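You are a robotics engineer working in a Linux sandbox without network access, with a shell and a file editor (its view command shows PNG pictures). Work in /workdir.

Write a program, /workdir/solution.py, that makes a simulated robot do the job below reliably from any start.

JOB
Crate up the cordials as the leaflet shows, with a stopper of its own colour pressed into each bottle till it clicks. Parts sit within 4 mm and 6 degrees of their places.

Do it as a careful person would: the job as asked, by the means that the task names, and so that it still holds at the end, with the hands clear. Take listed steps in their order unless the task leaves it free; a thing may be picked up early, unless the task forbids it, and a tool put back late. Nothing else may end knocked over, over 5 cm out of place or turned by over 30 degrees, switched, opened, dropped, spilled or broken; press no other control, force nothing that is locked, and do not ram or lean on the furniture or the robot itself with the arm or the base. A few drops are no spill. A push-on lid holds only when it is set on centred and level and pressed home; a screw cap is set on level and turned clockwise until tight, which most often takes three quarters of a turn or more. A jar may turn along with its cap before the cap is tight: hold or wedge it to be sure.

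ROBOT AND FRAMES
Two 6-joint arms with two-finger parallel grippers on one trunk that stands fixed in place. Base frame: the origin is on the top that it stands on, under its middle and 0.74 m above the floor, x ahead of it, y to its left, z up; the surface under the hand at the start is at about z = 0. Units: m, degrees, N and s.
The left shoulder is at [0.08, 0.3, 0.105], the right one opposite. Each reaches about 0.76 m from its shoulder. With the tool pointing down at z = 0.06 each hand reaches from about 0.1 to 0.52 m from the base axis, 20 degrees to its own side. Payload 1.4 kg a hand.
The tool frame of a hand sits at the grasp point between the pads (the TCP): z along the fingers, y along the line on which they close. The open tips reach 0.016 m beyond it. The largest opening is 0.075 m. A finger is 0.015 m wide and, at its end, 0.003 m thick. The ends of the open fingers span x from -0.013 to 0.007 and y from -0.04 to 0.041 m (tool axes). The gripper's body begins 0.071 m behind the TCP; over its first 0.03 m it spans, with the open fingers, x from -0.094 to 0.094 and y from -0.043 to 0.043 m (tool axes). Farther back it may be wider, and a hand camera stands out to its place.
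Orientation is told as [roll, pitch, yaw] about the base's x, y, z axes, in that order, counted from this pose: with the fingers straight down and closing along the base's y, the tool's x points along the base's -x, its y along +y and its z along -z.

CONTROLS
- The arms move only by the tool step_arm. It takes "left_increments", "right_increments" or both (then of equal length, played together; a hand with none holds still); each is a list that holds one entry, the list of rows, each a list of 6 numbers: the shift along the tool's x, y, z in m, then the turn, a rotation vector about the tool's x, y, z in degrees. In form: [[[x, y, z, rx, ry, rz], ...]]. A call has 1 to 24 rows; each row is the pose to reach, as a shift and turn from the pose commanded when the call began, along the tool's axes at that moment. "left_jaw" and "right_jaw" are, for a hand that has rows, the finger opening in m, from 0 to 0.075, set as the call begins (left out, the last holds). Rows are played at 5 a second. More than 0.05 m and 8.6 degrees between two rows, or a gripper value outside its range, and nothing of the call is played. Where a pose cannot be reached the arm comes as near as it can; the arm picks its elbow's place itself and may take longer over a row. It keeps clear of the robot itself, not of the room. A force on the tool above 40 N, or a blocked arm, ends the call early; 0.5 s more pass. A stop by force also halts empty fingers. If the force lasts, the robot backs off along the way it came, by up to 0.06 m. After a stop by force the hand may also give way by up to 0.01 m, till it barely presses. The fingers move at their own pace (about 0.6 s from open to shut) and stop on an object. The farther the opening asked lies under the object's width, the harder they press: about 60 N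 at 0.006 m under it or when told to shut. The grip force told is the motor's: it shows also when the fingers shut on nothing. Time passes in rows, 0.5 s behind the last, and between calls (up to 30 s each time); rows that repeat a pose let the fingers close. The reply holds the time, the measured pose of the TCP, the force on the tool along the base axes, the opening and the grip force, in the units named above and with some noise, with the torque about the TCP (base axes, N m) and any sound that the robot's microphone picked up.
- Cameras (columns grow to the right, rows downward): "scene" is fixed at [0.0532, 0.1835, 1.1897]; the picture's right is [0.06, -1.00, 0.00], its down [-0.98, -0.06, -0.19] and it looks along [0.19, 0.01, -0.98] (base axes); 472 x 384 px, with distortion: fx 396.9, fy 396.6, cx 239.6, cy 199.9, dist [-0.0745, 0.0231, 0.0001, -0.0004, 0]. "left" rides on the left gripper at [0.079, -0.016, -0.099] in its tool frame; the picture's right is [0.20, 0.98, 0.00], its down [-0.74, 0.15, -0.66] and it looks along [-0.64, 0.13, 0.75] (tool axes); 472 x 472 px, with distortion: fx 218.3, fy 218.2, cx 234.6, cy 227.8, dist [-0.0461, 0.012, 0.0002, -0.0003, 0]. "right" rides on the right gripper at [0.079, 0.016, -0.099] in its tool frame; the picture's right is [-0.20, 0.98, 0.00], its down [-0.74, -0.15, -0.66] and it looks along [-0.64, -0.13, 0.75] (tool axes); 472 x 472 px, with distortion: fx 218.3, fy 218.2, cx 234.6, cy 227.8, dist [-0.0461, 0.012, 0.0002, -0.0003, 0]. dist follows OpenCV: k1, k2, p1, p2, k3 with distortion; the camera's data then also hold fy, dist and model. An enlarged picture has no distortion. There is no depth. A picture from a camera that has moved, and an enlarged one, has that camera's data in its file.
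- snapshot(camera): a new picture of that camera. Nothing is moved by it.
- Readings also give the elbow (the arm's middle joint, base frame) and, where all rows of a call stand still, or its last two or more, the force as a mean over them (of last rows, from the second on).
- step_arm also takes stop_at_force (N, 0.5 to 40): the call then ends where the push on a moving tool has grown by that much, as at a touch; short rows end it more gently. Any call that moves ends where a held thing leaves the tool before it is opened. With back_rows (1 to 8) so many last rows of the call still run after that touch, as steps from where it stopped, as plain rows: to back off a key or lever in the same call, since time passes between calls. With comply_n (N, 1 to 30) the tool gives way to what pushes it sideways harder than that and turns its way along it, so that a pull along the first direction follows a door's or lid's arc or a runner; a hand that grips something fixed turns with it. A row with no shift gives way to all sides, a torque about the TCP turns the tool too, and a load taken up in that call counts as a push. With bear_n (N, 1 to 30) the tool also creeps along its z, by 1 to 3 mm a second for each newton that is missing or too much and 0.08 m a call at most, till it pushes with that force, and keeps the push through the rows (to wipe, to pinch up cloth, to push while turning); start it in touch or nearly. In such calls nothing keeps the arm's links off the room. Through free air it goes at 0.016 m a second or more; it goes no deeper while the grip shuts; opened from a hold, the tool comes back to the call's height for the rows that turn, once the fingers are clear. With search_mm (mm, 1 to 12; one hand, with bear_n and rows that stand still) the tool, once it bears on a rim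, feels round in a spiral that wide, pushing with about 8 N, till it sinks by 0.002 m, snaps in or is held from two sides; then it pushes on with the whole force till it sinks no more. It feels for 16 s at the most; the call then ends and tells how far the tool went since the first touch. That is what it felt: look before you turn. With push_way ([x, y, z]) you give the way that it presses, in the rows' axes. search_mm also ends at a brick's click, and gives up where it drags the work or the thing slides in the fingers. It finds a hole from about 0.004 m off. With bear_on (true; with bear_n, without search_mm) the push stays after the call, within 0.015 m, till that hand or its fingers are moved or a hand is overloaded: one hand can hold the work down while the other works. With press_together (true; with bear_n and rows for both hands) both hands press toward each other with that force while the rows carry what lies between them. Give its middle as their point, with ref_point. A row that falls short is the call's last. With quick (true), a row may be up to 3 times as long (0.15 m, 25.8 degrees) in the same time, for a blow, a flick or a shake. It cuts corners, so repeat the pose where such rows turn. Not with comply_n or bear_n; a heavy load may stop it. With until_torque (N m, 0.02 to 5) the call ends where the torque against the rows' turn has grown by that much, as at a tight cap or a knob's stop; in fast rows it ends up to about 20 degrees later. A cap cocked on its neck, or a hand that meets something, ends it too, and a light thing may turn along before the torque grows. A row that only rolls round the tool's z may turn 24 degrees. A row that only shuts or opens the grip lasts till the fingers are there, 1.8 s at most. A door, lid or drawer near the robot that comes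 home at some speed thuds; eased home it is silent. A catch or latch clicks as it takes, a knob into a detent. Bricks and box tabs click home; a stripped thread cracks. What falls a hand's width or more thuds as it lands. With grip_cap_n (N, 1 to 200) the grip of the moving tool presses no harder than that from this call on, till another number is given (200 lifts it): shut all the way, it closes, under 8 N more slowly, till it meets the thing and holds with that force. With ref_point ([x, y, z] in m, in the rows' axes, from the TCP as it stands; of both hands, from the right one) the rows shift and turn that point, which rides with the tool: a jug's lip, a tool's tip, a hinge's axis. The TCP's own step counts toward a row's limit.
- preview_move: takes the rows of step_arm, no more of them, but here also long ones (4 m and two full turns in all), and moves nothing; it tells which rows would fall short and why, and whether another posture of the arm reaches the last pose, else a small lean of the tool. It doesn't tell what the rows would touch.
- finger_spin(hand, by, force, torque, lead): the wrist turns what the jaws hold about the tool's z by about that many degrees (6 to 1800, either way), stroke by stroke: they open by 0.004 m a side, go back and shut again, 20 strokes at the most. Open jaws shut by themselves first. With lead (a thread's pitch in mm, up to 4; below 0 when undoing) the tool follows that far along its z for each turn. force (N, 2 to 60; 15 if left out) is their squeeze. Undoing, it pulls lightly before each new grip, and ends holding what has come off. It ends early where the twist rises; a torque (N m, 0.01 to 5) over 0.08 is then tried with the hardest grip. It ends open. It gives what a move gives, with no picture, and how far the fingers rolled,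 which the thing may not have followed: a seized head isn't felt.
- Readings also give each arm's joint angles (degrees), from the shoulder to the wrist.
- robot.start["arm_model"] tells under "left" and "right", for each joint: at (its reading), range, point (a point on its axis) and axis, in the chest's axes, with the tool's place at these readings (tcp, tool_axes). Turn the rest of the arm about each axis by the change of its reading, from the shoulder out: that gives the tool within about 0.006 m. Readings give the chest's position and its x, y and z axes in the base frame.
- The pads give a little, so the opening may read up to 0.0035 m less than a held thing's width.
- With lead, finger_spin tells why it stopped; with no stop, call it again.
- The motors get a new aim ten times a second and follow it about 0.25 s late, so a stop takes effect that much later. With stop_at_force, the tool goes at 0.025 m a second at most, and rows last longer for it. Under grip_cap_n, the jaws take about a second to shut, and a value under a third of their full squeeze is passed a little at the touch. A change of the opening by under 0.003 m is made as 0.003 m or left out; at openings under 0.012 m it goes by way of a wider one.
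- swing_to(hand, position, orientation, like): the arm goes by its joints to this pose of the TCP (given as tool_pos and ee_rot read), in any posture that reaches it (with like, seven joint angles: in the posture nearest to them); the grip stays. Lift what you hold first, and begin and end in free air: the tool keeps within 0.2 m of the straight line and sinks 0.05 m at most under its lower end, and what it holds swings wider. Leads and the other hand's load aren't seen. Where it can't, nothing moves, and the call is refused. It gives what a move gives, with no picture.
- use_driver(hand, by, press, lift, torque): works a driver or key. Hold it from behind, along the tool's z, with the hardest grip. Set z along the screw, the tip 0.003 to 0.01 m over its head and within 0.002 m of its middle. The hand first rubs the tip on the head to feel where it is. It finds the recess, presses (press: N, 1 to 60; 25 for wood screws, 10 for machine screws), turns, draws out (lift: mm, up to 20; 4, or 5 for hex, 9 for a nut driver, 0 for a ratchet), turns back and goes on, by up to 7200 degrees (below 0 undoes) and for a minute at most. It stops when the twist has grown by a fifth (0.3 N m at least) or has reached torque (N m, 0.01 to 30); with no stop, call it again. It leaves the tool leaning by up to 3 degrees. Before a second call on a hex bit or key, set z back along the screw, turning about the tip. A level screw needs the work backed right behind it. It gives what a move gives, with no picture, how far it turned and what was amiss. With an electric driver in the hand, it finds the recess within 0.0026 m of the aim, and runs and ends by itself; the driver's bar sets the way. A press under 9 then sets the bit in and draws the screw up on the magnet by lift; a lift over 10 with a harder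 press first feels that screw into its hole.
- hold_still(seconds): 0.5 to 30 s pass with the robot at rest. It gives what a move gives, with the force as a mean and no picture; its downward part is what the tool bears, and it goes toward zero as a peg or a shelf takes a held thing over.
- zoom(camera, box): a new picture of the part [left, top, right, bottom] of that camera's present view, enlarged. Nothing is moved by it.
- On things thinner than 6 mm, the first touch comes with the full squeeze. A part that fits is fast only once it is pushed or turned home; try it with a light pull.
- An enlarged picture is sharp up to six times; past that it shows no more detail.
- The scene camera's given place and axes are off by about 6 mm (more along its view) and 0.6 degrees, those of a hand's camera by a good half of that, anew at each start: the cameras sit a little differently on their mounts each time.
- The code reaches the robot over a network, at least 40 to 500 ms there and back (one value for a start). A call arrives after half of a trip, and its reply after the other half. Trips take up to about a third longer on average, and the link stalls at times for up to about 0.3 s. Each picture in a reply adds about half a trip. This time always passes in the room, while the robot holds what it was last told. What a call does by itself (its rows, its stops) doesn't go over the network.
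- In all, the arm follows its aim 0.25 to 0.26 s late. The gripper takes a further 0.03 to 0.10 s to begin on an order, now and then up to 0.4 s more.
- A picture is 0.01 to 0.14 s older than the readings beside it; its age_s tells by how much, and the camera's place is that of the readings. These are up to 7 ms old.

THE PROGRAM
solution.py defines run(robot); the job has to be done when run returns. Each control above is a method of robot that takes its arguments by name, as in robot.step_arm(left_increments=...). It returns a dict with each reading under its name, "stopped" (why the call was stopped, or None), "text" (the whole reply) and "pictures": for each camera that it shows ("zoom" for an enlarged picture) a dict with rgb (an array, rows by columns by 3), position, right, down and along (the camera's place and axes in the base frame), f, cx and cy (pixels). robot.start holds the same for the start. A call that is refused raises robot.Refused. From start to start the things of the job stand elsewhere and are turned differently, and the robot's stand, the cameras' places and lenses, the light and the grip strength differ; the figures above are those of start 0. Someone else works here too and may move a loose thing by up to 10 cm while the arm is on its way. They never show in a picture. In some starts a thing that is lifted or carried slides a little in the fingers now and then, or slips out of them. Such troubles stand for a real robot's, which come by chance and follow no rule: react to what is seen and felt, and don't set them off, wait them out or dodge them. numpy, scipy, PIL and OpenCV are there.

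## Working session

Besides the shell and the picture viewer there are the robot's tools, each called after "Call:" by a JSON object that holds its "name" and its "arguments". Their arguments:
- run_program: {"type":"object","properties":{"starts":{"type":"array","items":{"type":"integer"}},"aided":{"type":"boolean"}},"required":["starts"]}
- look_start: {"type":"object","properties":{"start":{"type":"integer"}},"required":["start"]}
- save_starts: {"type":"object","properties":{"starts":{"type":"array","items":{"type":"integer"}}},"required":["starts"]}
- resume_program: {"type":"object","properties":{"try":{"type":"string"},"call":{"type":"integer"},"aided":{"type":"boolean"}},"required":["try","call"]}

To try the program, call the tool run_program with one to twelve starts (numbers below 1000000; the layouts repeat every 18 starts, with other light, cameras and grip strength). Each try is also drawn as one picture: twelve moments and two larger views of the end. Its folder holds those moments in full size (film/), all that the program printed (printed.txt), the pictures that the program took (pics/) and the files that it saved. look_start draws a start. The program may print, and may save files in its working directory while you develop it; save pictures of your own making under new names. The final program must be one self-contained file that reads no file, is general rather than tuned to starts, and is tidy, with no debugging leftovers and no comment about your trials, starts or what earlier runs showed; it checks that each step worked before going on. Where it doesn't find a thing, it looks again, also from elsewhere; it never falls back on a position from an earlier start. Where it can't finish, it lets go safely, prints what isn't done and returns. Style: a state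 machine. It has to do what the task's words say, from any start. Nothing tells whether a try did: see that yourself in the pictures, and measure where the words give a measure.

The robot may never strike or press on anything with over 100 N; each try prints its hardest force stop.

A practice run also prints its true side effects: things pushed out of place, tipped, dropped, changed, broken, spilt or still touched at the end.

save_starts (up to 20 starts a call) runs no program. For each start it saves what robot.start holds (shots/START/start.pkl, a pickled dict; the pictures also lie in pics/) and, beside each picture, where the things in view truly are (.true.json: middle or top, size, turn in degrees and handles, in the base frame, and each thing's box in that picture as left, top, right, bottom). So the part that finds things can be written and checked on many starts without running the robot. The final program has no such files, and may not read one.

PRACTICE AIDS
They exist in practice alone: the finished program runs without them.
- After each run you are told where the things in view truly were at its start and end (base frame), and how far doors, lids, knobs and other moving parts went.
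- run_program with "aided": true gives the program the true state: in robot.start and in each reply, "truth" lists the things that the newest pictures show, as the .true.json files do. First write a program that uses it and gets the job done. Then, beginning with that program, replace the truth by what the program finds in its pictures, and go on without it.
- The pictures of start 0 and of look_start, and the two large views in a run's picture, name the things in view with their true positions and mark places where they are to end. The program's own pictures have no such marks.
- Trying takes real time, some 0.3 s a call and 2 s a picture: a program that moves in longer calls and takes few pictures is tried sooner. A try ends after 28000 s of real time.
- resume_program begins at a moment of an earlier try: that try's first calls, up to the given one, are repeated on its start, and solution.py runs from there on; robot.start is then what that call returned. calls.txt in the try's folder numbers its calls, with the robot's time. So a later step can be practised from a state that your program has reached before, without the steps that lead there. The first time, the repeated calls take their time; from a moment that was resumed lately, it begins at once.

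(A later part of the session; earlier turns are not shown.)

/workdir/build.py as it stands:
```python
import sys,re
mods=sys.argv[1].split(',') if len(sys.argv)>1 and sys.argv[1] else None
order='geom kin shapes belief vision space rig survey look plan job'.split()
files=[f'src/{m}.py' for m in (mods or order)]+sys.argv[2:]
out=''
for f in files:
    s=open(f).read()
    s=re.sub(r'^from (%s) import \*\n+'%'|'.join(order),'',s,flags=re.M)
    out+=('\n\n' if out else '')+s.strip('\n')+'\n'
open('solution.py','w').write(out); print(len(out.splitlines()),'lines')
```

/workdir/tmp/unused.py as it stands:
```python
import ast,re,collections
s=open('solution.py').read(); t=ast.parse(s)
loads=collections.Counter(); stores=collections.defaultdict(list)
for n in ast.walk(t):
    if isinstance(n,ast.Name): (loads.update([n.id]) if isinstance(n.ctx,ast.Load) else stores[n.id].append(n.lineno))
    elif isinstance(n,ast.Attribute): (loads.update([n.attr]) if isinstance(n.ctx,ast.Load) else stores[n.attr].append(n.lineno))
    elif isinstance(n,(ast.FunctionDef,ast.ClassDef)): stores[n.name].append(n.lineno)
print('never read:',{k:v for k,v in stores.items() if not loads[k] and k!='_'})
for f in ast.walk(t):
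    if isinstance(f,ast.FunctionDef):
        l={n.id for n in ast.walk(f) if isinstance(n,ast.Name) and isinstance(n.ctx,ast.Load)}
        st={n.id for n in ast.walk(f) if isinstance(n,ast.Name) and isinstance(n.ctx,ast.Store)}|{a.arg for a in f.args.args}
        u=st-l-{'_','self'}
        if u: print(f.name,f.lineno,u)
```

Call:
{"name": "run_program", "arguments": {"starts": [256,267,259,269,270,271,272,273,274,275,276,277], "aided": true}}

```text
start 256: the program ran to its end; ended at 1594 s after 873 calls; force stops 0; side effects: none; picture: runs/043_start256/film.png
truly, at the start (base frame, m): cordial crate middle [0.396, -0.118, 0.037], turned -123.0 degrees; long divider middle [0.496, 0.119, 0.055], turned -89.0 degrees; short divider middle [0.396, 0.117, 0.055], turned -89.0 degrees; short divider middle [0.446, 0.118, 0.055], turned -89.0 degrees; plum cordial bottle middle [0.224, -0.504, 0.083], turned -7.0 degrees; apple cordial bottle middle [0.396, -0.408, 0.083], turned -171.0 degrees; rhubarb cordial bottle middle [0.538, -0.524, 0.083], turned -10.0 degrees; rhubarb cordial bottle middle [0.544, -0.403, 0.083], turned 116.0 degrees; apple cordial bottle middle [0.232, -0.422, 0.083], turned -37.0 degrees; plum cordial bottle middle [0.341, -0.327, 0.083], turned 18.0 degrees; purple stopper middle [0.285, 0.116, 0.015], turned -33.0 degrees; yellow stopper middle [0.196, 0.044, 0.015], turned 91.0 degrees; pink stopper middle [0.164, -0.007, 0.015], turned 46.0 degrees; pink stopper middle [0.517, -0.325, 0.015], turned -89.0 degrees; yellow stopper middle [0.146, -0.236, 0.015], turned -139.0 degrees; purple stopper middle [0.539, -0.175, 0.015], turned 21.0 degrees
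truly, at the end (base frame, m): cordial crate middle [0.397, -0.118, 0.037], turned -111.0 degrees; long divider middle [0.397, -0.118, 0.051], turned -111.0 degrees; short divider middle [0.386, -0.145, 0.051], turned 159.0 degrees; short divider middle [0.408, -0.091, 0.051], turned -20.0 degrees; plum cordial bottle middle [0.447, -0.074, 0.091], turned 91.0 degrees; apple cordial bottle middle [0.369, -0.107, 0.091], turned -120.0 degrees; rhubarb cordial bottle middle [0.392, -0.052, 0.091], turned 29.0 degrees; rhubarb cordial bottle middle [0.403, -0.181, 0.091], turned 165.0 degrees; apple cordial bottle middle [0.425, -0.128, 0.091], turned 21.0 degrees; plum cordial bottle middle [0.349, -0.161, 0.091], turned 37.0 degrees; purple stopper middle [0.349, -0.161, 0.174], turned -74.0 degrees; yellow stopper middle [0.369, -0.107, 0.174], turned 171.0 degrees; pink stopper middle [0.403, -0.181, 0.174], turned -6.0 degrees; pink stopper middle [0.392, -0.052, 0.174], turned -70.0 degrees; yellow stopper middle [0.425, -0.128, 0.174], turned -99.0 degrees; purple stopper middle [0.447, -0.074, 0.174], turned -1.0 degrees
Trouble: the left arm was stopped.
Trouble: the right arm was stopped.
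Trouble: the left arm was stopped.
The crate is packed and all bottles are stoppered.
pictures 323 time 1593.6 rss 330
calls 874 cpu 129

start 267: the program ran to its end; ended at 1919 s after 903 calls; force stops 0; side effects: none; picture: runs/043_start267/film.png
truly, at the start (base frame, m): cordial crate middle [0.359, -0.06, 0.037], turned -82.0 degrees; long divider middle [0.373, 0.167, 0.055], turned -93.0 degrees; short divider middle [0.273, 0.173, 0.055], turned -93.0 degrees; short divider middle [0.323, 0.17, 0.055], turned -93.0 degrees; plum cordial bottle middle [0.171, -0.433, 0.083], turned 121.0 degrees; apple cordial bottle middle [0.513, -0.332, 0.083], turned -147.0 degrees; rhubarb cordial bottle middle [0.463, -0.231, 0.083], turned 102.0 degrees; rhubarb cordial bottle middle [0.292, -0.49, 0.083], turned 29.0 degrees; apple cordial bottle middle [0.354, -0.293, 0.083], turned -166.0 degrees; plum cordial bottle middle [0.518, -0.147, 0.083], turned 113.0 degrees; purple stopper middle [0.535, -0.243, 0.015], turned 35.0 degrees; yellow stopper middle [0.439, 0.126, 0.015], turned 170.0 degrees; pink stopper middle [0.102, 0.054, 0.015], turned 142.0 degrees; pink stopper middle [0.245, -0.074, 0.015], turned 80.0 degrees; yellow stopper middle [0.262, -0.301, 0.015], turned 19.0 degrees; purple stopper middle [0.445, 0.076, 0.015], turned -92.0 degrees
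truly, at the end (base frame, m): cordial crate middle [0.361, -0.06, 0.037], turned -69.0 degrees; long divider middle [0.36, -0.06, 0.051], turned -69.0 degrees; short divider middle [0.371, -0.088, 0.051], turned -159.0 degrees; short divider middle [0.35, -0.032, 0.051], turned -160.0 degrees; plum cordial bottle middle [0.366, 0.004, 0.091], turned -147.0 degrees; apple cordial bottle middle [0.333, -0.07, 0.091], turned -87.0 degrees; rhubarb cordial bottle middle [0.409, -0.105, 0.091], turned 162.0 degrees; rhubarb cordial bottle middle [0.311, -0.016, 0.091], turned 121.0 degrees; apple cordial bottle middle [0.386, -0.049, 0.091], turned -95.0 degrees; plum cordial bottle middle [0.354, -0.127, 0.091], turned 154.0 degrees; purple stopper middle [0.354, -0.127, 0.174], turned 55.0 degrees; yellow stopper middle [0.386, -0.049, 0.174], turned 153.0 degrees; pink stopper middle [0.311, -0.016, 0.174], turned 84.0 degrees; pink stopper middle [0.409, -0.105, 0.174], turned 80.0 degrees; yellow stopper middle [0.333, -0.07, 0.174], turned 89.0 degrees; purple stopper middle [0.366, 0.004, 0.174], turned -49.0 degrees
Trouble: the plum stopper is not where it was.
The crate is packed and all bottles are stoppered.
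pictures 376 time 1918.1 rss 296
calls 904 cpu 217

start 259: the program ran to its end; ended at 1576 s after 811 calls; force stops 0; side effects: none; picture: runs/043_start259/film.png
truly, at the start (base frame, m): cordial crate middle [0.404, 0.23, 0.037], turned -82.0 degrees; long divider middle [0.444, 0.498, 0.055], turned -72.0 degrees; short divider middle [0.349, 0.466, 0.055], turned -72.0 degrees; short divider middle [0.397, 0.482, 0.055], turned -72.0 degrees; plum cordial bottle middle [0.233, -0.008, 0.083], turned 68.0 degrees; apple cordial bottle middle [0.379, -0.222, 0.083], turned 143.0 degrees; rhubarb cordial bottle middle [0.238, -0.188, 0.083], turned 157.0 degrees; rhubarb cordial bottle middle [0.648, 0.084, 0.083], turned -101.0 degrees; apple cordial bottle middle [0.106, -0.063, 0.083], turned 142.0 degrees; plum cordial bottle middle [0.361, -0.024, 0.083], turned 83.0 degrees; purple stopper middle [0.179, 0.312, 0.015], turned -121.0 degrees; yellow stopper middle [0.345, 0.052, 0.015], turned -94.0 degrees; pink stopper middle [0.17, 0.077, 0.015], turned -168.0 degrees; pink stopper middle [0.294, 0.166, 0.013], turned -83.0 degrees; yellow stopper middle [0.556, 0.066, 0.015], turned 112.0 degrees; purple stopper middle [0.554, 0.136, 0.015], turned -116.0 degrees
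truly, at the end (base frame, m): cordial crate middle [0.404, 0.23, 0.037], turned -82.0 degrees; long divider middle [0.404, 0.229, 0.051], turned 98.0 degrees; short divider middle [0.408, 0.2, 0.051], turned -171.0 degrees; short divider middle [0.399, 0.259, 0.051], turned -170.0 degrees; plum cordial bottle middle [0.423, 0.293, 0.091], turned 88.0 degrees; apple cordial bottle middle [0.432, 0.236, 0.091], turned 172.0 degrees; rhubarb cordial bottle middle [0.443, 0.175, 0.091], turned -153.0 degrees; rhubarb cordial bottle middle [0.367, 0.284, 0.091], turned -112.0 degrees; apple cordial bottle middle [0.376, 0.226, 0.091], turned -170.0 degrees; plum cordial bottle middle [0.384, 0.167, 0.091], turned 112.0 degrees; purple stopper middle [0.423, 0.293, 0.174], turned 157.0 degrees; yellow stopper middle [0.432, 0.236, 0.174], turned -45.0 degrees; pink stopper middle [0.443, 0.175, 0.174], turned -129.0 degrees; pink stopper middle [0.367, 0.284, 0.174], turned -108.0 degrees; yellow stopper middle [0.376, 0.226, 0.174], turned 100.0 degrees; purple stopper middle [0.384, 0.167, 0.174], turned -147.0 degrees
The crate is packed and all bottles are stoppered.
pictures 306 time 1575.0 rss 282
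calls 812 cpu 125

start 269: the program ran to its end; ended at 1972 s after 909 calls; force stops 0; side effects: none; picture: runs/043_start269/film.png
truly, at the start (base frame, m): cordial crate middle [0.567, -0.205, 0.037], turned -59.0 degrees; long divider middle [0.351, 0.169, 0.055], turned -121.0 degrees; short divider middle [0.266, 0.221, 0.055], turned -121.0 degrees; short divider middle [0.308, 0.195, 0.055], turned -121.0 degrees; plum cordial bottle middle [0.178, -0.484, 0.083], turned 178.0 degrees; apple cordial bottle middle [0.439, -0.427, 0.083], turned -68.0 degrees; rhubarb cordial bottle middle [0.202, -0.411, 0.083], turned -9.0 degrees; rhubarb cordial bottle middle [0.319, -0.097, 0.083], turned 49.0 degrees; apple cordial bottle middle [0.34, -0.452, 0.083], turned 116.0 degrees; plum cordial bottle middle [0.165, -0.22, 0.083], turned 111.0 degrees; purple stopper middle [0.38, -0.261, 0.015], turned 145.0 degrees; yellow stopper middle [0.157, -0.043, 0.015], turned 24.0 degrees; pink stopper middle [0.405, -0.074, 0.015], turned 74.0 degrees; pink stopper middle [0.351, -0.353, 0.015], turned -63.0 degrees; yellow stopper middle [0.202, 0.026, 0.013], turned -72.0 degrees; purple stopper middle [0.407, -0.158, 0.015], turned 171.0 degrees
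truly, at the end (base frame, m): cordial crate middle [0.531, -0.199, 0.037], turned -35.0 degrees; long divider middle [0.531, -0.199, 0.051], turned 145.0 degrees; short divider middle [0.555, -0.216, 0.051], turned -126.0 degrees; short divider middle [0.508, -0.182, 0.051], turned -126.0 degrees; plum cordial bottle middle [0.563, -0.256, 0.091], turned -135.0 degrees; apple cordial bottle middle [0.515, -0.222, 0.091], turned -31.0 degrees; rhubarb cordial bottle middle [0.467, -0.188, 0.091], turned 48.0 degrees; rhubarb cordial bottle middle [0.595, -0.208, 0.091], turned 42.0 degrees; apple cordial bottle middle [0.549, -0.174, 0.091], turned 151.0 degrees; plum cordial bottle middle [0.498, -0.141, 0.091], turned 106.0 degrees; purple stopper middle [0.498, -0.141, 0.174], turned 150.0 degrees; yellow stopper middle [0.515, -0.222, 0.174], turned -20.0 degrees; pink stopper middle [0.467, -0.188, 0.174], turned 58.0 degrees; pink stopper middle [0.595, -0.208, 0.174], turned -50.0 degrees; yellow stopper middle [0.549, -0.174, 0.174], turned 115.0 degrees; purple stopper middle [0.563, -0.256, 0.174], turned -132.0 degrees
Trouble: the right arm was stopped.
The crate is packed and all bottles are stoppered.
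pictures 369 time 1970.1 rss 294
calls 910 cpu 152

start 270: the program ran to its end; ended at 1456 s after 836 calls; force stops 0; side effects: none; picture: runs/043_start270/film.png
truly, at the start (base frame, m): cordial crate middle [0.383, 0.271, 0.037], turned 179.0 degrees; long divider middle [0.428, 0.452, 0.055], turned -93.0 degrees; short divider middle [0.328, 0.458, 0.055], turned -93.0 degrees; short divider middle [0.378, 0.455, 0.055], turned -93.0 degrees; plum cordial bottle middle [0.214, -0.163, 0.083], turned -20.0 degrees; apple cordial bottle middle [0.1, 0.021, 0.083], turned -135.0 degrees; rhubarb cordial bottle middle [0.593, -0.038, 0.083], turned 143.0 degrees; rhubarb cordial bottle middle [0.47, 0.134, 0.083], turned 7.0 degrees; apple cordial bottle middle [0.272, -0.002, 0.083], turned -7.0 degrees; plum cordial bottle middle [0.392, -0.018, 0.083], turned -65.0 degrees; purple stopper middle [0.453, -0.163, 0.015], turned 54.0 degrees; yellow stopper middle [0.577, 0.251, 0.015], turned 136.0 degrees; pink stopper middle [0.201, -0.06, 0.015], turned 162.0 degrees; pink stopper middle [0.393, 0.102, 0.015], turned 147.0 degrees; yellow stopper middle [0.488, 0.398, 0.015], turned 92.0 degrees; purple stopper middle [0.163, 0.24, 0.015], turned -171.0 degrees
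truly, at the end (base frame, m): cordial crate middle [0.419, 0.272, 0.037], turned -169.0 degrees; long divider middle [0.419, 0.271, 0.051], turned -169.0 degrees; short divider middle [0.447, 0.277, 0.051], turned 103.0 degrees; short divider middle [0.389, 0.266, 0.051], turned 103.0 degrees; plum cordial bottle middle [0.482, 0.253, 0.091], turned 41.0 degrees; apple cordial bottle middle [0.424, 0.243, 0.091], turned -63.0 degrees; rhubarb cordial bottle middle [0.47, 0.311, 0.091], turned 144.0 degrees; rhubarb cordial bottle middle [0.366, 0.232, 0.091], turned 19.0 degrees; apple cordial bottle middle [0.412, 0.3, 0.091], turned 5.0 degrees; plum cordial bottle middle [0.354, 0.291, 0.091], turned -64.0 degrees; purple stopper middle [0.354, 0.291, 0.174], turned 94.0 degrees; yellow stopper middle [0.412, 0.3, 0.174], turned 120.0 degrees; pink stopper middle [0.366, 0.232, 0.174], turned -136.0 degrees; pink stopper middle [0.47, 0.311, 0.174], turned 178.0 degrees; yellow stopper middle [0.424, 0.243, 0.174], turned 155.0 degrees; purple stopper middle [0.482, 0.253, 0.174], turned -80.0 degrees
The crate is packed and all bottles are stoppered.
pictures 304 time 1455.6 rss 336
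calls 837 cpu 132

start 271: the program ran to its end; ended at 1801 s after 913 calls; force stops 0; side effects: none; picture: runs/043_start271/film.png
truly, at the start (base frame, m): cordial crate middle [0.56, 0.034, 0.037], turned -166.0 degrees; long divider middle [0.406, 0.42, 0.055], turned -65.0 degrees; short divider middle [0.316, 0.378, 0.055], turned -65.0 degrees; short divider middle [0.361, 0.399, 0.055], turned -65.0 degrees; plum cordial bottle middle [0.263, -0.191, 0.083], turned -106.0 degrees; apple cordial bottle middle [0.568, -0.125, 0.083], turned 112.0 degrees; rhubarb cordial bottle middle [0.362, -0.265, 0.083], turned -24.0 degrees; rhubarb cordial bottle middle [0.373, 0.035, 0.083], turned -49.0 degrees; apple cordial bottle middle [0.131, -0.028, 0.083], turned -126.0 degrees; plum cordial bottle middle [0.481, -0.148, 0.083], turned 63.0 degrees; purple stopper middle [0.16, -0.277, 0.015], turned 21.0 degrees; yellow stopper middle [0.346, 0.221, 0.015], turned -139.0 degrees; pink stopper middle [0.129, 0.055, 0.015], turned 87.0 degrees; pink stopper middle [0.346, -0.083, 0.015], turned -52.0 degrees; yellow stopper middle [0.343, 0.165, 0.015], turned -177.0 degrees; purple stopper middle [0.391, 0.157, 0.015], turned 84.0 degrees
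truly, at the end (base frame, m): cordial crate middle [0.538, 0.058, 0.037], turned -143.0 degrees; long divider middle [0.538, 0.057, 0.051], turned 37.0 degrees; short divider middle [0.514, 0.04, 0.051], turned -53.0 degrees; short divider middle [0.562, 0.076, 0.051], turned -52.0 degrees; plum cordial bottle middle [0.472, 0.047, 0.091], turned -50.0 degrees; apple cordial bottle middle [0.554, 0.034, 0.091], turned 129.0 degrees; rhubarb cordial bottle middle [0.509, 0.0, 0.091], turned 2.0 degrees; rhubarb cordial bottle middle [0.565, 0.117, 0.091], turned -32.0 degrees; apple cordial bottle middle [0.517, 0.081, 0.091], turned -59.0 degrees; plum cordial bottle middle [0.604, 0.07, 0.091], turned 89.0 degrees; purple stopper middle [0.604, 0.07, 0.174], turned 126.0 degrees; yellow stopper middle [0.517, 0.081, 0.174], turned -144.0 degrees; pink stopper middle [0.509, 0.0, 0.174], turned 103.0 degrees; pink stopper middle [0.565, 0.117, 0.174], turned 5.0 degrees; yellow stopper middle [0.554, 0.034, 0.174], turned 160.0 degrees; purple stopper middle [0.472, 0.047, 0.174], turned 90.0 degrees
The crate is packed and all bottles are stoppered.
pictures 346 time 1800.9 rss 292
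calls 914 cpu 218

start 272: the program ran to its end; ended at 1758 s after 853 calls; force stops 0; side effects: none; picture: runs/043_start272/film.png
truly, at the start (base frame, m): cordial crate middle [0.388, -0.073, 0.037], turned 99.0 degrees; long divider middle [0.439, 0.304, 0.055], turned -70.0 degrees; short divider middle [0.345, 0.269, 0.055], turned -70.0 degrees; short divider middle [0.392, 0.287, 0.055], turned -70.0 degrees; plum cordial bottle middle [0.346, -0.46, 0.083], turned 76.0 degrees; apple cordial bottle middle [0.576, -0.144, 0.083], turned -29.0 degrees; rhubarb cordial bottle middle [0.351, -0.255, 0.083], turned -6.0 degrees; rhubarb cordial bottle middle [0.25, -0.198, 0.026], turned 115.0 degrees; apple cordial bottle middle [0.448, -0.277, 0.083], turned -99.0 degrees; plum cordial bottle middle [0.141, -0.114, 0.083], turned 48.0 degrees; purple stopper middle [0.447, 0.088, 0.015], turned -89.0 degrees; yellow stopper middle [0.38, 0.087, 0.015], turned -172.0 degrees; pink stopper middle [0.57, 0.044, 0.015], turned 38.0 degrees; pink stopper middle [0.325, 0.082, 0.015], turned 136.0 degrees; yellow stopper middle [0.185, -0.017, 0.015], turned 134.0 degrees; purple stopper middle [0.13, 0.105, 0.015], turned 98.0 degrees
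truly, at the end (base frame, m): cordial crate middle [0.388, -0.073, 0.037], turned 99.0 degrees; long divider middle [0.387, -0.073, 0.051], turned -81.0 degrees; short divider middle [0.392, -0.102, 0.051], turned 9.0 degrees; short divider middle [0.383, -0.044, 0.051], turned 7.0 degrees; plum cordial bottle middle [0.408, -0.01, 0.091], turned 147.0 degrees; apple cordial bottle middle [0.416, -0.069, 0.091], turned -1.0 degrees; rhubarb cordial bottle middle [0.426, -0.128, 0.091], turned 43.0 degrees; rhubarb cordial bottle middle [0.349, -0.018, 0.091], turned -143.0 degrees; apple cordial bottle middle [0.358, -0.076, 0.091], turned -40.0 degrees; plum cordial bottle middle [0.366, -0.138, 0.091], turned 36.0 degrees; purple stopper middle [0.408, -0.01, 0.174], turned -77.0 degrees; yellow stopper middle [0.358, -0.076, 0.174], turned -163.0 degrees; pink stopper middle [0.426, -0.128, 0.174], turned 18.0 degrees; pink stopper middle [0.349, -0.018, 0.174], turned 144.0 degrees; yellow stopper middle [0.416, -0.069, 0.174], turned 131.0 degrees; purple stopper middle [0.366, -0.138, 0.174], turned 47.0 degrees
The crate is packed and all bottles are stoppered.
pictures 328 time 1757.1 rss 342
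calls 854 cpu 141

start 273: the program ran to its end; ended at 1661 s after 800 calls; force stops 0; side effects: none; picture: runs/043_start273/film.png
truly, at the start (base frame, m): cordial crate middle [0.401, 0.018, 0.037], turned -92.0 degrees; long divider middle [0.379, 0.263, 0.055], turned -99.0 degrees; short divider middle [0.28, 0.278, 0.055], turned -99.0 degrees; short divider middle [0.329, 0.271, 0.055], turned -99.0 degrees; plum cordial bottle middle [0.246, -0.396, 0.083], turned 153.0 degrees; apple cordial bottle middle [0.548, -0.347, 0.083], turned -73.0 degrees; rhubarb cordial bottle middle [0.334, -0.351, 0.083], turned -154.0 degrees; rhubarb cordial bottle middle [0.561, -0.081, 0.083], turned -121.0 degrees; apple cordial bottle middle [0.111, -0.151, 0.083], turned 9.0 degrees; plum cordial bottle middle [0.621, -0.218, 0.083], turned 95.0 degrees; yellow stopper middle [0.203, 0.017, 0.015], turned 98.0 degrees; pink stopper middle [0.424, -0.195, 0.015], turned -91.0 degrees; pink stopper middle [0.331, -0.257, 0.015], turned 17.0 degrees; yellow stopper middle [0.151, 0.053, 0.015], turned -19.0 degrees; purple stopper middle [0.459, 0.205, 0.015], turned 99.0 degrees; divider rack middle [0.329, 0.271, 0.013], turned -99.0 degrees
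truly, at the end (base frame, m): cordial crate middle [0.401, 0.018, 0.037], turned -92.0 degrees; long divider middle [0.401, 0.019, 0.051], turned 88.0 degrees; short divider middle [0.402, 0.048, 0.051], turned 177.0 degrees; short divider middle [0.4, -0.011, 0.051], turned 178.0 degrees; plum cordial bottle middle [0.37, -0.04, 0.091], turned -142.0 degrees; apple cordial bottle middle [0.372, 0.02, 0.091], turned -6.0 degrees; rhubarb cordial bottle middle [0.428, -0.041, 0.091], turned -106.0 degrees; rhubarb cordial bottle middle [0.374, 0.079, 0.091], turned -84.0 degrees; apple cordial bottle middle [0.429, 0.016, 0.091], turned 47.0 degrees; plum cordial bottle middle [0.433, 0.075, 0.091], turned 161.0 degrees; purple stopper middle [0.37, -0.04, 0.174], turned -102.0 degrees; yellow stopper middle [0.372, 0.02, 0.174], turned -12.0 degrees; pink stopper middle [0.374, 0.079, 0.174], turned -54.0 degrees; pink stopper middle [0.428, -0.041, 0.174], turned 46.0 degrees; yellow stopper middle [0.429, 0.016, 0.174], turned -10.0 degrees; purple stopper middle [0.433, 0.075, 0.174], turned 75.0 degrees
The crate is packed and all bottles are stoppered.
pictures 319 time 1660.4 rss 332
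calls 801 cpu 122

start 274: the program ran to its end; ended at 1512 s after 831 calls; force stops 0; side effects: none; picture: runs/043_start274/film.png
truly, at the start (base frame, m): cordial crate middle [0.396, -0.118, 0.037], turned -123.0 degrees; long divider middle [0.496, 0.119, 0.055], turned -89.0 degrees; short divider middle [0.396, 0.117, 0.055], turned -89.0 degrees; short divider middle [0.446, 0.118, 0.055], turned -89.0 degrees; plum cordial bottle middle [0.224, -0.504, 0.083], turned -7.0 degrees; apple cordial bottle middle [0.396, -0.408, 0.083], turned -171.0 degrees; rhubarb cordial bottle middle [0.538, -0.524, 0.083], turned -10.0 degrees; rhubarb cordial bottle middle [0.544, -0.403, 0.083], turned 116.0 degrees; apple cordial bottle middle [0.232, -0.422, 0.083], turned -37.0 degrees; plum cordial bottle middle [0.341, -0.327, 0.083], turned 18.0 degrees; purple stopper middle [0.285, 0.116, 0.015], turned -33.0 degrees; yellow stopper middle [0.196, 0.044, 0.015], turned 91.0 degrees; pink stopper middle [0.164, -0.007, 0.015], turned 46.0 degrees; pink stopper middle [0.517, -0.325, 0.015], turned -89.0 degrees; yellow stopper middle [0.146, -0.236, 0.015], turned -139.0 degrees; purple stopper middle [0.539, -0.175, 0.015], turned 21.0 degrees
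truly, at the end (base frame, m): cordial crate middle [0.398, -0.117, 0.037], turned -111.0 degrees; long divider middle [0.398, -0.116, 0.051], turned -111.0 degrees; short divider middle [0.387, -0.144, 0.051], turned 158.0 degrees; short divider middle [0.409, -0.089, 0.051], turned -22.0 degrees; plum cordial bottle middle [0.446, -0.074, 0.091], turned 92.0 degrees; apple cordial bottle middle [0.372, -0.105, 0.091], turned -133.0 degrees; rhubarb cordial bottle middle [0.393, -0.052, 0.091], turned 23.0 degrees; rhubarb cordial bottle middle [0.403, -0.184, 0.091], turned 164.0 degrees; apple cordial bottle middle [0.426, -0.129, 0.091], turned 31.0 degrees; plum cordial bottle middle [0.349, -0.161, 0.091], turned 49.0 degrees; purple stopper middle [0.349, -0.161, 0.174], turned -75.0 degrees; yellow stopper middle [0.372, -0.105, 0.174], turned 159.0 degrees; pink stopper middle [0.403, -0.184, 0.174], turned 6.0 degrees; pink stopper middle [0.393, -0.052, 0.174], turned -71.0 degrees; yellow stopper middle [0.426, -0.129, 0.174], turned -91.0 degrees; purple stopper middle [0.446, -0.074, 0.174], turned -2.0 degrees
Trouble: the left arm was stopped.
Trouble: the left arm was stopped.
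Trouble: the right arm was stopped.
The crate is packed and all bottles are stoppered.
pictures 315 time 1511.2 rss 343
calls 832 cpu 120

start 275: the program ran to its end; ended at 1901 s after 947 calls; force stops 0; side effects: none; picture: runs/043_start275/film.png
truly, at the start (base frame, m): cordial crate middle [0.417, 0.127, 0.037], turned 164.0 degrees; long divider middle [0.47, 0.355, 0.055], turned -112.0 degrees; short divider middle [0.378, 0.393, 0.055], turned -112.0 degrees; short divider middle [0.424, 0.374, 0.055], turned -112.0 degrees; plum cordial bottle middle [0.473, -0.308, 0.083], turned -156.0 degrees; apple cordial bottle middle [0.388, -0.205, 0.083], turned -22.0 degrees; rhubarb cordial bottle middle [0.64, 0.094, 0.083], turned -67.0 degrees; rhubarb cordial bottle middle [0.146, -0.051, 0.083], turned -148.0 degrees; apple cordial bottle middle [0.433, -0.121, 0.083], turned 167.0 degrees; plum cordial bottle middle [0.281, -0.131, 0.083], turned -23.0 degrees; purple stopper middle [0.243, -0.294, 0.015], turned -167.0 degrees; yellow stopper middle [0.155, 0.341, 0.015], turned 54.0 degrees; pink stopper middle [0.192, 0.155, 0.013], turned -66.0 degrees; pink stopper middle [0.565, -0.132, 0.015], turned 78.0 degrees; yellow stopper middle [0.265, 0.385, 0.015], turned 14.0 degrees; purple stopper middle [0.341, -0.058, 0.015], turned -147.0 degrees
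truly, at the end (base frame, m): cordial crate middle [0.383, 0.129, 0.037], turned 177.0 degrees; long divider middle [0.382, 0.129, 0.051], turned 177.0 degrees; short divider middle [0.411, 0.128, 0.051], turned 90.0 degrees; short divider middle [0.353, 0.131, 0.051], turned 90.0 degrees; plum cordial bottle middle [0.439, 0.096, 0.091], turned -108.0 degrees; apple cordial bottle middle [0.382, 0.099, 0.091], turned -5.0 degrees; rhubarb cordial bottle middle [0.441, 0.157, 0.091], turned -88.0 degrees; rhubarb cordial bottle middle [0.325, 0.103, 0.091], turned -105.0 degrees; apple cordial bottle middle [0.384, 0.158, 0.091], turned 174.0 degrees; plum cordial bottle middle [0.325, 0.162, 0.091], turned -16.0 degrees; purple stopper middle [0.439, 0.096, 0.174], turned -101.0 degrees; yellow stopper middle [0.384, 0.158, 0.174], turned -170.0 degrees; pink stopper middle [0.325, 0.103, 0.174], turned 147.0 degrees; pink stopper middle [0.441, 0.157, 0.174], turned -173.0 degrees; yellow stopper middle [0.382, 0.099, 0.174], turned -70.0 degrees; purple stopper middle [0.325, 0.162, 0.174], turned -132.0 degrees
Trouble: the rhubarb stopper is not where it was.
The crate is packed and all bottles are stoppered.
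pictures 350 time 1900.0 rss 348
calls 948 cpu 144

start 276: the simulator could not run this start; take another

start 277: the program ran to its end; ended at 1580 s after 815 calls; force stops 0; side effects: none; picture: runs/043_start277/film.png
truly, at the start (base frame, m): cordial crate middle [0.404, 0.23, 0.037], turned -82.0 degrees; long divider middle [0.444, 0.498, 0.055], turned -72.0 degrees; short divider middle [0.349, 0.466, 0.055], turned -72.0 degrees; short divider middle [0.397, 0.482, 0.055], turned -72.0 degrees; plum cordial bottle middle [0.233, -0.008, 0.083], turned 68.0 degrees; apple cordial bottle middle [0.379, -0.222, 0.083], turned 143.0 degrees; rhubarb cordial bottle middle [0.238, -0.188, 0.083], turned 157.0 degrees; rhubarb cordial bottle middle [0.648, 0.084, 0.083], turned -101.0 degrees; apple cordial bottle middle [0.106, -0.063, 0.083], turned 142.0 degrees; plum cordial bottle middle [0.361, -0.024, 0.083], turned 83.0 degrees; purple stopper middle [0.179, 0.312, 0.015], turned -121.0 degrees; yellow stopper middle [0.345, 0.052, 0.015], turned -94.0 degrees; pink stopper middle [0.17, 0.077, 0.015], turned -168.0 degrees; pink stopper middle [0.294, 0.166, 0.013], turned -83.0 degrees; yellow stopper middle [0.556, 0.066, 0.015], turned 112.0 degrees; purple stopper middle [0.554, 0.136, 0.015], turned -116.0 degrees
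truly, at the end (base frame, m): cordial crate middle [0.404, 0.231, 0.037], turned -82.0 degrees; long divider middle [0.404, 0.23, 0.051], turned 98.0 degrees; short divider middle [0.4, 0.26, 0.051], turned -172.0 degrees; short divider middle [0.408, 0.201, 0.051], turned -171.0 degrees; plum cordial bottle middle [0.424, 0.292, 0.091], turned 98.0 degrees; apple cordial bottle middle [0.434, 0.235, 0.091], turned 162.0 degrees; rhubarb cordial bottle middle [0.442, 0.177, 0.091], turned -153.0 degrees; rhubarb cordial bottle middle [0.366, 0.283, 0.091], turned -122.0 degrees; apple cordial bottle middle [0.374, 0.227, 0.091], turned -170.0 degrees; plum cordial bottle middle [0.383, 0.168, 0.091], turned 112.0 degrees; purple stopper middle [0.383, 0.168, 0.174], turned 6.0 degrees; yellow stopper middle [0.434, 0.235, 0.174], turned -45.0 degrees; pink stopper middle [0.442, 0.177, 0.174], turned -128.0 degrees; pink stopper middle [0.366, 0.283, 0.174], turned -112.0 degrees; yellow stopper middle [0.374, 0.227, 0.174], turned 99.0 degrees; purple stopper middle [0.424, 0.292, 0.174], turned -145.0 degrees
The crate is packed and all bottles are stoppered.
pictures 307 time 1579.8 rss 266
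calls 816 cpu 110
```

```bash
cd /workdir && ./py tmp/t99.py "(43,)" | head -8; ./py tmp/endchk.py "(43,)" | head -13; grep -h "TEXT" runs/043_*/log.txt | grep -v snap | cut -c1-170
```

```text
66 before [1.43 2.36 2.79 3.01 3.04] end [1.43 2.38 2.95 3.09 3.29] change [1.   1.   1.41 3.03 3.79 4.12]
n>3.5 0 0 n>4 0 0 runs 11
043_start271 (0, -1) [0.53 0.3 ] [ 2.93 -1.51]
043_start272 (-1, 1) [-1.91  1.41] [-1.76  2.4 ]
043_start275 (-1, -1) [-0.56  0.34] [ 2.54 -1.5 ]
043_start256 (1, 1) [-1.98 -2.25] [-2.33 -1.32]
043_start267 (0, 1) [-1.31 -2.22] [-1.31 -2.22]
043_start275 (1, 1) [-0.44 -0.4 ] [-2.44 -0.5 ]
043_start256 6 bottles [2.7 1.7 1.4] dividers [0.7 1. ]
043_start259 6 bottles [2.2 2.1 1.7] dividers [1. 2.]
043_start267 6 bottles [2.6 2.2 1.5] dividers [1. 1.]
043_start269 6 bottles [1.8 1.6 1.5] dividers [1.2 1. ]
043_start270 6 bottles [2.  1.8 1.7] dividers [1.1 2. ]
043_start271 6 bottles [3.3 2.4 1.8] dividers [1. 1.]
043_start272 6 bottles [3.  1.8 1.5] dividers [1. 2.]
043_start273 6 bottles [1.8 1.1 1.1] dividers [1. 1.]
043_start274 6 bottles [2.1 1.9 1.7] dividers [1. 1.]
043_start275 6 bottles [3.  2.5 1.4] dividers [1.6 3. ]
043_start277 6 bottles [2.4 1.8 0.8] dividers [1. 1.]
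[2.9 2.4] [1.4 2.4 3.1 3.3]
{'name': 'cordial crate', 'centre': [0.404, 0.231, 0.037], 'size': [0.193, 0.13, 0.074], 'yaw': -82.0, 'tilt': 0, 'foot_top_z': [0.0, 0.074]}
 590 1029s TEXT left hand out of reach, approached as far as the arm can: row 4 (row 4: the arm would meet the robot's body; short by 0.003 m and 0.0 degrees)
 606 1063s TEXT right hand out of reach, approached as far as the arm can: row 2 (row 2: the arm would meet the robot's body; short by 0.004 m and 1.0 degrees)
 622 1096s TEXT left hand out of reach, approached as far as the arm can: row 5 (row 5: the arm would meet the robot's body; short by 0.006 m and 0.0 degrees)
 592 1050s TEXT left hand out of reach, approached as far as the arm can: row 4 (row 4: the arm would meet the robot's body; short by 0.004 m and 0.0 degrees)
 599 1066s TEXT left hand out of reach, approached as far as the arm can: row 10 (row 10: the arm would meet the other arm; short by 0.007 m and 0.0 degrees)
 608 1094s TEXT right hand out of reach, approached as far as the arm can: row 10 (row 10: the arm would meet the robot's body; short by 0.004 m and 0.0 degrees)
 570 1050s TEXT heard: thud
```

```bash
cd /workdir && cp -r src src_043 && grep -l "thud" runs/043_*/log.txt; ./lg 043_start269 555 625 | grep -v "fit \|glide" | head -30
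```

```text
runs/043_start276/log.txt
 560 FOUND rhubarb bottle scene [ 205.3 -404.8 82.5] err[-0.7 0.2 -0.5] tilt 0.0/0
 584 CHOOSE
 584 APPROACH rhubarb bottle [ 205.2 -405.2 82.5] right lean 36 [ 0. 0. 153.] price 2.6 to [ 465.3 -187.8 7.7]
 586 go right [-28. -36. 19. -15. -13. -18.] miss [-1.4 -0.9 -0.4]
 589 go right [-28. -41. 30. -23. -13. -17.] miss [-1.3 0.1 -0.4]
 589 REACH
 595 GRASP
 596 LIFT
 600 CARRY
 602 go right [ 15. 16. -31. -20. -0. -1.] miss [ 0.7 -1.1 2.6]
 602 ALIGN
 613 LOWER
 621 STAND
```

```bash
cd /workdir && ./py build.py; awk 'length>120' solution.py; ./py tmp/unused.py; wc -l solution.py; sed -n 1,40p solution.py; grep -n "open(\|pickle\|truth\|TODO\|debug\|\bstart [0-9]\|trial run\|import " solution.py; grep -n "print(" solution.py
```

```text
2889 lines
never read: {}
marks 339 {'step'}
edges 343 {'eye'}
edges 456 {'eye'}
2889 solution.py
"""Packs the cordial gift crate: long divider, short dividers, back row, front row, stoppers.

Things are found by their colours and edges. Their outlines are then fitted to every picture, which also tells the
errors of the arms and cameras. A planner chooses arm, hold and route for each part, and the state machine (Job, at
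the end of the file) carries the moves out, checks them, and mends what has gone wrong. Units: m, rad and N.
"""
from copy import copy
from functools import cached_property

import cv2
import numpy as np
from scipy import ndimage
from scipy.spatial import ConvexHull

# ---------------------------------------------------------------- geometry

UP = np.array([0.0, 0.0, 1.0])
DEG = np.pi / 180
TOOL_DOWN = np.diag([-1.0, 1.0, -1.0])


def norm(v):
    return np.linalg.norm(v, axis=-1)


def unit(v):
    v = np.asarray(v, float)
    return v / np.maximum(norm(v)[..., None], 1e-12)


def wrap(angle, period=2 * np.pi):
    return (angle + period / 2) % period - period / 2


def skew(v):
    return np.array([[0, -v[2], v[1]], [v[2], 0, -v[0]], [-v[1], v[0], 0.0]])


def rot(v):
    """Rotation matrix of a rotation vector."""
7:from copy import copy
8:from functools import cached_property
10:import cv2
11:import numpy as np
12:from scipy import ndimage
13:from scipy.spatial import ConvexHull
2440:                print(f"Trouble: {trouble}.")
2681:            print(f"The {thing.name} has slid in the fingers and is taken anew.")
2885:        print(f"Not done: {', '.join(undone)}." if undone else "The crate is packed and all bottles are stoppered.")
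```

```bash
cd /workdir && ls runs/043_start276 | head; cat runs/043_start276/printed.txt 2>/dev/null | tail -5; tail -n 400 runs/043_start276/log.txt | awk '$1>=545' | grep -v "fit " | cut -c1-190 | head -50; echo ...; tail -n 3 runs/043_start276/log.txt | cut -c1-160; echo; grep -n "STOPPED\|TROUBLE" runs/043_start269/log.txt | cut -c1-200
```

```text
ck
log.txt
pics
printed.txt
solution.py
Trouble: no way is found to bring the apple stopper to its place.
Trouble: no way is found to bring the apple stopper to its place.
Trouble: no way is found to bring the apple stopper to its place.
Trouble: no way is found to bring the apple stopper to its place.
Trouble: no way is found to bring the apple stopper to its place.
 586 1069s   NEG apple stopper scene seen 0.46 match -0.32 n35 s0.32 err[-14.1  -2.6   0. ] tilt 89.9/180
 586 1069s   LOST apple stopper [563.9 291.4  15. ]
 596 1076s   FOUND apple stopper scene [575.2 301.4  14.5] err[-2.8  7.4 -0.5] tilt 180.0/180
 611 1112s   BETTER apple stopper [ 3.2 -1.2 -0.1  0.4  3.8 13.1] err[ 1.4  2.  -0.3] tilt 177.3/180
 611 1112s CHOOSE
 611 1112s APPROACH apple stopper [192.7 113.1  14.9] left lean 28 [ 0.   0.  26.4] price 0.6 to [432.8 204.1 158.6]
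 613 1124s    go right [ 28.   6. -26.  -9.  12. -23.] miss [-2.1  0.7 -2.2]
 614 1129s    go left [-60. -23.  33. -32.  17.  37.] miss [ 0.4  1.9 -0.1]
 615 1129s   NEG apple stopper scene seen 0.29 match -0.36 n10 s0.44 err[ 1.1  0.3 -0.3] tilt 176.6/180
 618 1133s    go left [-60. -22.  46. -46.  17.  37.] miss [ 0.3  1.7 -1.2]
 618 1133s REACH
 621 1139s     glide l miss [-0.4  0.9  0.2]  push 0.0 F [ 1. -0.  0.] jaw 52.4 tilt 0.1
 622 1139s GRASP
 623 1141s LIFT
 624 1144s     glide l miss [ 0.7 -0.5 -0.3] h -131.5 push 0.0 F [-0. -0. -3.] jaw 28.3 tilt 0.5
 626 1144s   BETTER apple stopper [ 0.4  0.1 -0.5 -0.2  0.3  0.1] err[ 0.7  0.2 -0.6] tilt 2.1/1
 627 1144s   NEG apple stopper scene seen 0.29 match -0.22 n10 s0.43 err[ 0.6  0.9 -0.3] tilt 176.7/180
 628 1144s CARRY
 631 1161s    go left [-13.  15. -24. -16.  -6. -14.] miss [ 0.  -1.4 -0.9]
 631 1161s ALIGN
 636 1167s     glide l miss [ 0.2 -0.9  0.4] h 21.4 push 0.0 F [ 4. -2.  3.] jaw 28.3 tilt 0.3
 637 1168s     glide l miss [-0.4 -0.6 -0.4] h 20.6 push 0.0 F [ 3. -1.  3.] jaw 28.3 tilt 0.2
 641 1172s     glide l miss [0.1 0.2 0.5] h 21.5 push 0.0 F [-3. -0. -3.] jaw 28.3 tilt 0.3
 641 1172s LOWER
 642 1174s     glide l miss [ 0.5  0.8 -1.3] h 15.2 push 0.0 F [1. 0. 2.] jaw 28.3 tilt 0.2
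 643 1176s     glide l miss [-0.3  1.2  0. ] h 11.5 push 0.0 F [ 4. -1.  2.] jaw 28.3 tilt 0.2
 644 1178s     glide l miss [-0.2 -0.1  0. ] h 6.5 push 0.0 F [ 3. -1.  3.] jaw 28.3 tilt 0.2
 645 1180s     glide l miss [-0.3 -0.2  0.7] h 2.2 push 0.0 F [ 4. -1.  4.] jaw 28.3 tilt 0.2
 646 1182s     glide l miss [ 1.6 -0.5  5.6] h 2.2 push 0.0 F [ 3. -1.  4.] jaw 28.3 tilt 0.8
 647 1184s     glide l miss [ 0.  -0.4  1.9] h 2.1 push 5.0 F [-2.  1.  4.] jaw 28.3 tilt 0.3
 647 1184s PRESS
 648 1190s TEXT heard: snap
 648 1190s RELEASE
 649 1192s     glide l miss [ 0.  -0.6  0.2] h 1.5 push 0.1 F [-1. -0. -3.] jaw 28.3 tilt 0.2
 651 1197s     glide l miss [ 0.7 -0.   0.7]  push 0.0 F [-4.  1. -4.] jaw 52.4 tilt 0.3
 651 1197s VERIFY
 654 1197s CHOOSE
 654 1197s APPROACH plum stopper [166.1 208.5  14.7] left lean 28 [ 0.   0.  26.4] price 1.2 to [433.8 261.7 158.6]
 656 1207s    go left [-56. -43.  33.  -5.  27.  98.] miss [ 0.5 -0.7  0.8]
 659 1211s    go left [-57. -27.  48. -17.  27.  98.] miss [0.6 1.2 2.4]
 659 1211s REACH
 662 1216s     glide l miss [-0.   0.3 -0.2]  push 0.0 F [-0. -0.  3.] jaw 52.4 tilt 0.4
 663 1216s GRASP
 664 1219s LIFT
 665 1222s     glide l miss [-0.2 -0.3 -1. ] h -132.4 push 0.0 F [-2.  1. -3.] jaw 28.5 tilt 0.3
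 668 1222s   NEG apple stopper scene seen 0.29 match -0.24 n10 s0.47 err[ 0.4  1.  -0.3] tilt 176.6/180
 669 1222s CARRY
 672 1237s    go left [ -3.  13. -20. -17. -11. -23.] miss [-1.2  3.8 -0.5]
 672 1237s ALIGN
 673 1237s   NEG apple stopper scene seen 0.28 match -0.28 n10 s0.45 err[ 0.5  1.1 -0.3] tilt 176.7/180
...
1113 2047s   fit right 0.43 0.39 0.20 0.24 0.30 0.36 0.41 0.34 0.53 0.41 0.64 0.44
1115 2053s   fit right 0.43 0.39 0.26 0.32 0.36 0.31 0.25 0.43 0.44 0.63
1118 2060s   fit right 0.59 0.41 0.35 0.32 0.27 0.30 0.36 0.31 0.47 0.40 0.45 0.31 0.38 0.55

606: 544 1173s STOPPED stopped in row 11 (right hand): the held thing left the tool; the commanded pose is now the measured one
607: 545 1174s TROUBLE the right arm was stopped
```

```bash
cd /workdir && grep -n "APPROACH\|TROUBLE\|TEXT\|STOPPED\|TRUTH NEW\|LOST\|FOUND" runs/043_start276/log.txt | awk -F: '$1>560' | cut -d: -f2- | grep -v snap | cut -c1-175 | head -60; ./lg 043_start276 556 572 | grep -v "fit scene 0" | cut -c1-150
```

```text
 510  921s APPROACH rhubarb stopper [298.  108.6  15.1] left lean 36 [ 0.  0. 27.] price 0.9 to [435.6 141.8 158.7]
 552 1006s APPROACH apple stopper [612.1 235.8  14.4] left lean 44 [ 0.   0.  27.5] price 1.3 to [433.8 203.2 158.6]
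 570 1050s STOPPED stopped in row 7 (left hand): the held thing left the tool; the commanded pose is now the measured one
 570 1050s TEXT heard: thud
 571 1051s TROUBLE the left arm was stopped
 571 1051s   LOST apple stopper [583.  223.4 160.5]
 574 1056s TRUTH NEW yellow stopper [578. 294.  15.] 17.0 180
 585 1069s   FOUND apple stopper scene [562.9 292.8  15. ] err[-15.1  -1.2  -0. ] tilt 90.1/180
 586 1069s   LOST apple stopper [563.9 291.4  15. ]
 596 1076s   FOUND apple stopper scene [575.2 301.4  14.5] err[-2.8  7.4 -0.5] tilt 180.0/180
 611 1112s APPROACH apple stopper [192.7 113.1  14.9] left lean 28 [ 0.   0.  26.4] price 0.6 to [432.8 204.1 158.6]
 654 1197s APPROACH plum stopper [166.1 208.5  14.7] left lean 28 [ 0.   0.  26.4] price 1.2 to [433.8 261.7 158.6]
 699 1280s APPROACH plum stopper [397.3 377.   14.9] left lean 28 [ 0.   0.  26.4] price 0.9 to [376.2 143.7 158.6]
 743 1360s APPROACH rhubarb stopper [471.7  58.4  14.7] left lean 44 [ 0.   0.  27.5] price 1.8 to [372.  261.4 158.5]
 787 1447s   LOST apple stopper [577.6 297.1  14.2]
 787 1447s TROUBLE no way is found to bring the apple stopper to its place
 800 1468s   FOUND apple stopper left [576.3 301.1  15. ] err[-1.7  7.1  0. ] tilt 90.2/180
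 830 1529s   LOST apple stopper [569.5 306.6  14.9]
 830 1529s TROUBLE no way is found to bring the apple stopper to its place
 847 1558s   FOUND apple stopper left [573.4 302.   15. ] err[-4.6  8.   0. ] tilt 89.9/180
 873 1624s   LOST apple stopper [573.4 300.8  15. ]
 873 1624s TROUBLE no way is found to bring the apple stopper to its place
 885 1641s   FOUND apple stopper left [578.4 295.6  14.5] err[ 0.4  1.6 -0.5] tilt 179.6/180
 891 1651s   LOST apple stopper [577.3 297.2  14.3]
 891 1651s TROUBLE no way is found to bring the apple stopper to its place
 901 1659s   FOUND apple stopper scene [569.7 305.9  14.5] err[-8.3 11.9 -0.5] tilt 179.9/180
 926 1706s   LOST apple stopper [568.6 307.7  14.4]
 926 1706s TROUBLE no way is found to bring the apple stopper to its place
 936 1712s   FOUND apple stopper scene [570.  305.5  14.5] err[-8.  11.5 -0.5] tilt 179.7/180
 960 1755s   LOST apple stopper [576.5 298.1  14.2]
 960 1755s TROUBLE no way is found to bring the apple stopper to its place
 972 1770s   FOUND apple stopper scene [569.7 305.7  14.5] err[-8.3 11.7 -0.5] tilt 179.7/180
 997 1821s   LOST apple stopper [575.9 298.9  14.7]
 997 1821s TROUBLE no way is found to bring the apple stopper to its place
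1021 1872s   FOUND apple stopper right [577.1 295.9  14.5] err[-0.9  1.9 -0.5] tilt 179.8/180
1050 1932s   LOST apple stopper [577.7 296.5  14.5]
1050 1932s TROUBLE no way is found to bring the apple stopper to its place
1066 1959s   FOUND apple stopper left [544.1 296.5  14.5] err[-33.9   2.5  -0.5] tilt 0.0/180
1068 1959s   LOST apple stopper [535.6 299.8  14.5]
1084 1988s   FOUND apple stopper left [559.5 305.   14.5] err[-18.5  11.   -0.5] tilt 0.0/180
1093 2005s   LOST apple stopper [577.1 296.7  15.1]
 557 fit left 
 558 go left [-14. 48. -32. -44. 34. 45.] miss [-1.3 0.1 0.2]
 558 REACH
 560 fit left stopper n73 s0.63 err[ 2.1 -1.1 -0.6] tilt 0.1/0
 560 fit scene stopper n31 s0.49 err[ 2.2 -0.9 -0.6] tilt 0.1/0
 561 glide l miss [-0. -0.7 -0.3] push 0.0 F [1. 1. 1.] jaw 52.2 tilt 0.2
 562 fit left stopper n78 s0.47 err[ 2.2 -1.1 -0.6] tilt 0.1/0
 562 GRASP
 563 LIFT
 564 glide l miss [-0.2 0.3 -1.2] h -132.9 push 0.0 F [-1. -1. -2.] jaw 28.5 tilt 0.3
 566 fit left stopper n62 s0.61 err[ 3. -0.2 0. ] tilt 2.9/0 miss [ 178.5 35.2 -132.1]
 566 fit scene stopper n23 s0.66 err[ 2.1 -0.7 -0.1] tilt 2.4/0 miss [ 177.5 34.5 -132.2]
 567 CARRY
 570 STOPPED stopped in row 7 (left hand): the held thing left the tool; the commanded pose is now the measured one
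 570 TEXT heard: thud
 571 TROUBLE the left arm was stopped
 571 RECOVER
 571 LOST apple stopper [583. 223.4 160.5]
```

```bash
cd /workdir && for d in runs/043_*; do echo $d $(stat -c '%y' $d/solution.py | cut -c1-19) log $(stat -c '%y' $d/log.txt | cut -c12-19) film $(stat -c '%y' $d/film.png 2>/dev/null | cut -c12-19); done; ls -la --time-style=full-iso runs/043_start276/ck | tail -4 | cut -c30-; ls -la --time-style=full-iso runs/043_start276/pics | tail -3 | cut -c30-; cat runs/043_start276/printed.txt | uniq -c; tail -n 12 runs/043_start276/log.txt | cut -c1-150; ps aux --sort=-%cpu | head -4 | cut -c1-150
```

```text
runs/043_start256 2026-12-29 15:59:34 log 16:31:38 film 00:00:00
runs/043_start259 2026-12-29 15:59:18 log 16:30:50 film 00:00:00
runs/043_start267 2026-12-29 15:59:18 log 16:36:24 film 00:00:00
runs/043_start269 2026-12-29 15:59:14 log 16:37:03 film 00:00:00
runs/043_start270 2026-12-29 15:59:33 log 16:29:57 film 00:00:00
runs/043_start271 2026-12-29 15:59:40 log 16:36:21 film 00:00:00
runs/043_start272 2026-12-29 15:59:18 log 16:33:56 film 00:00:00
runs/043_start273 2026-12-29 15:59:43 log 16:33:30 film 00:00:00
runs/043_start274 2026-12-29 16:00:03 log 16:30:26 film 00:00:00
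runs/043_start275 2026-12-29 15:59:56 log 16:36:45 film 00:00:00
runs/043_start276 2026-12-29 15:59:55 log 16:37:58 film
runs/043_start277 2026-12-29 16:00:07 log 16:31:39 film 00:00:00
31 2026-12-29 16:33:22.351483617 +0000 0926.pkl
49 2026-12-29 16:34:03.952545562 +0000 0960.pkl
02 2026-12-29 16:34:53.565510688 +0000 0997.pkl
46 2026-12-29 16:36:14.316968876 +0000 1050.pkl
82 1970-01-01 00:00:00.000000000 +0000 995_zoom.png
77 1970-01-01 00:00:00.000000000 +0000 998_left.json
92 1970-01-01 00:00:00.000000000 +0000 998_left.png
      1 Trouble: the left arm was stopped.
      8 Trouble: no way is found to bring the apple stopper to its place.
1093 2005s   BETTER apple stopper [  15.5   -4.9   29.3    0.8 -179.6   -2.1] err[-16.7   8.4  -0.5] tilt 0.0/180
1093 2005s   fit left 0.61 0.68 0.64
1093 2005s   fit right 0.70 0.55 0.53 0.89 0.44
1093 2005s   fit scene 0.63 0.56
1093 2005s   LOST apple stopper [577.1 296.7  15.1]
1103 2018s   fit scene 0.78 0.85 0.85 0.54 0.71 0.45 0.43 0.70 0.63 0.40 0.65 0.68 0.79 0.52 0.65 0.81
1105 2026s   fit left 0.55 0.63 0.40 0.53 0.31 0.24 0.35 0.55 0.45 0.46 0.56 0.67 0.44 0.58 0.84
1108 2034s   fit left 0.56 0.69 0.55 0.42 0.38 0.35 0.72 0.47 0.48 0.67 0.63 0.43 0.62 0.75
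1111 2042s   fit left 0.62 0.50 0.26 0.31 0.42 0.42 0.27 0.57 0.54 0.76 0.53 0.58 0.72
1113 2047s   fit right 0.43 0.39 0.20 0.24 0.30 0.36 0.41 0.34 0.53 0.41 0.64 0.44
1115 2053s   fit right 0.43 0.39 0.26 0.32 0.36 0.31 0.25 0.43 0.44 0.63
1118 2060s   fit right 0.59 0.41 0.35 0.32 0.27 0.30 0.36 0.31 0.47 0.40 0.45 0.31 0.38 0.55
USER       PID %CPU %MEM    VSZ   RSS TTY      STAT START   TIME COMMAND
root         1  0.5  0.3  66824 14764 ?        S<Ll 01:44   7:00 /process_api --firecracker-init --addr 0.0.0.0:2024 --max-ws-buffer-size 32768 --bloc
root     11530  0.1  0.0      0     0 ?        I    23:46   0:00 [kdamond.0]
```

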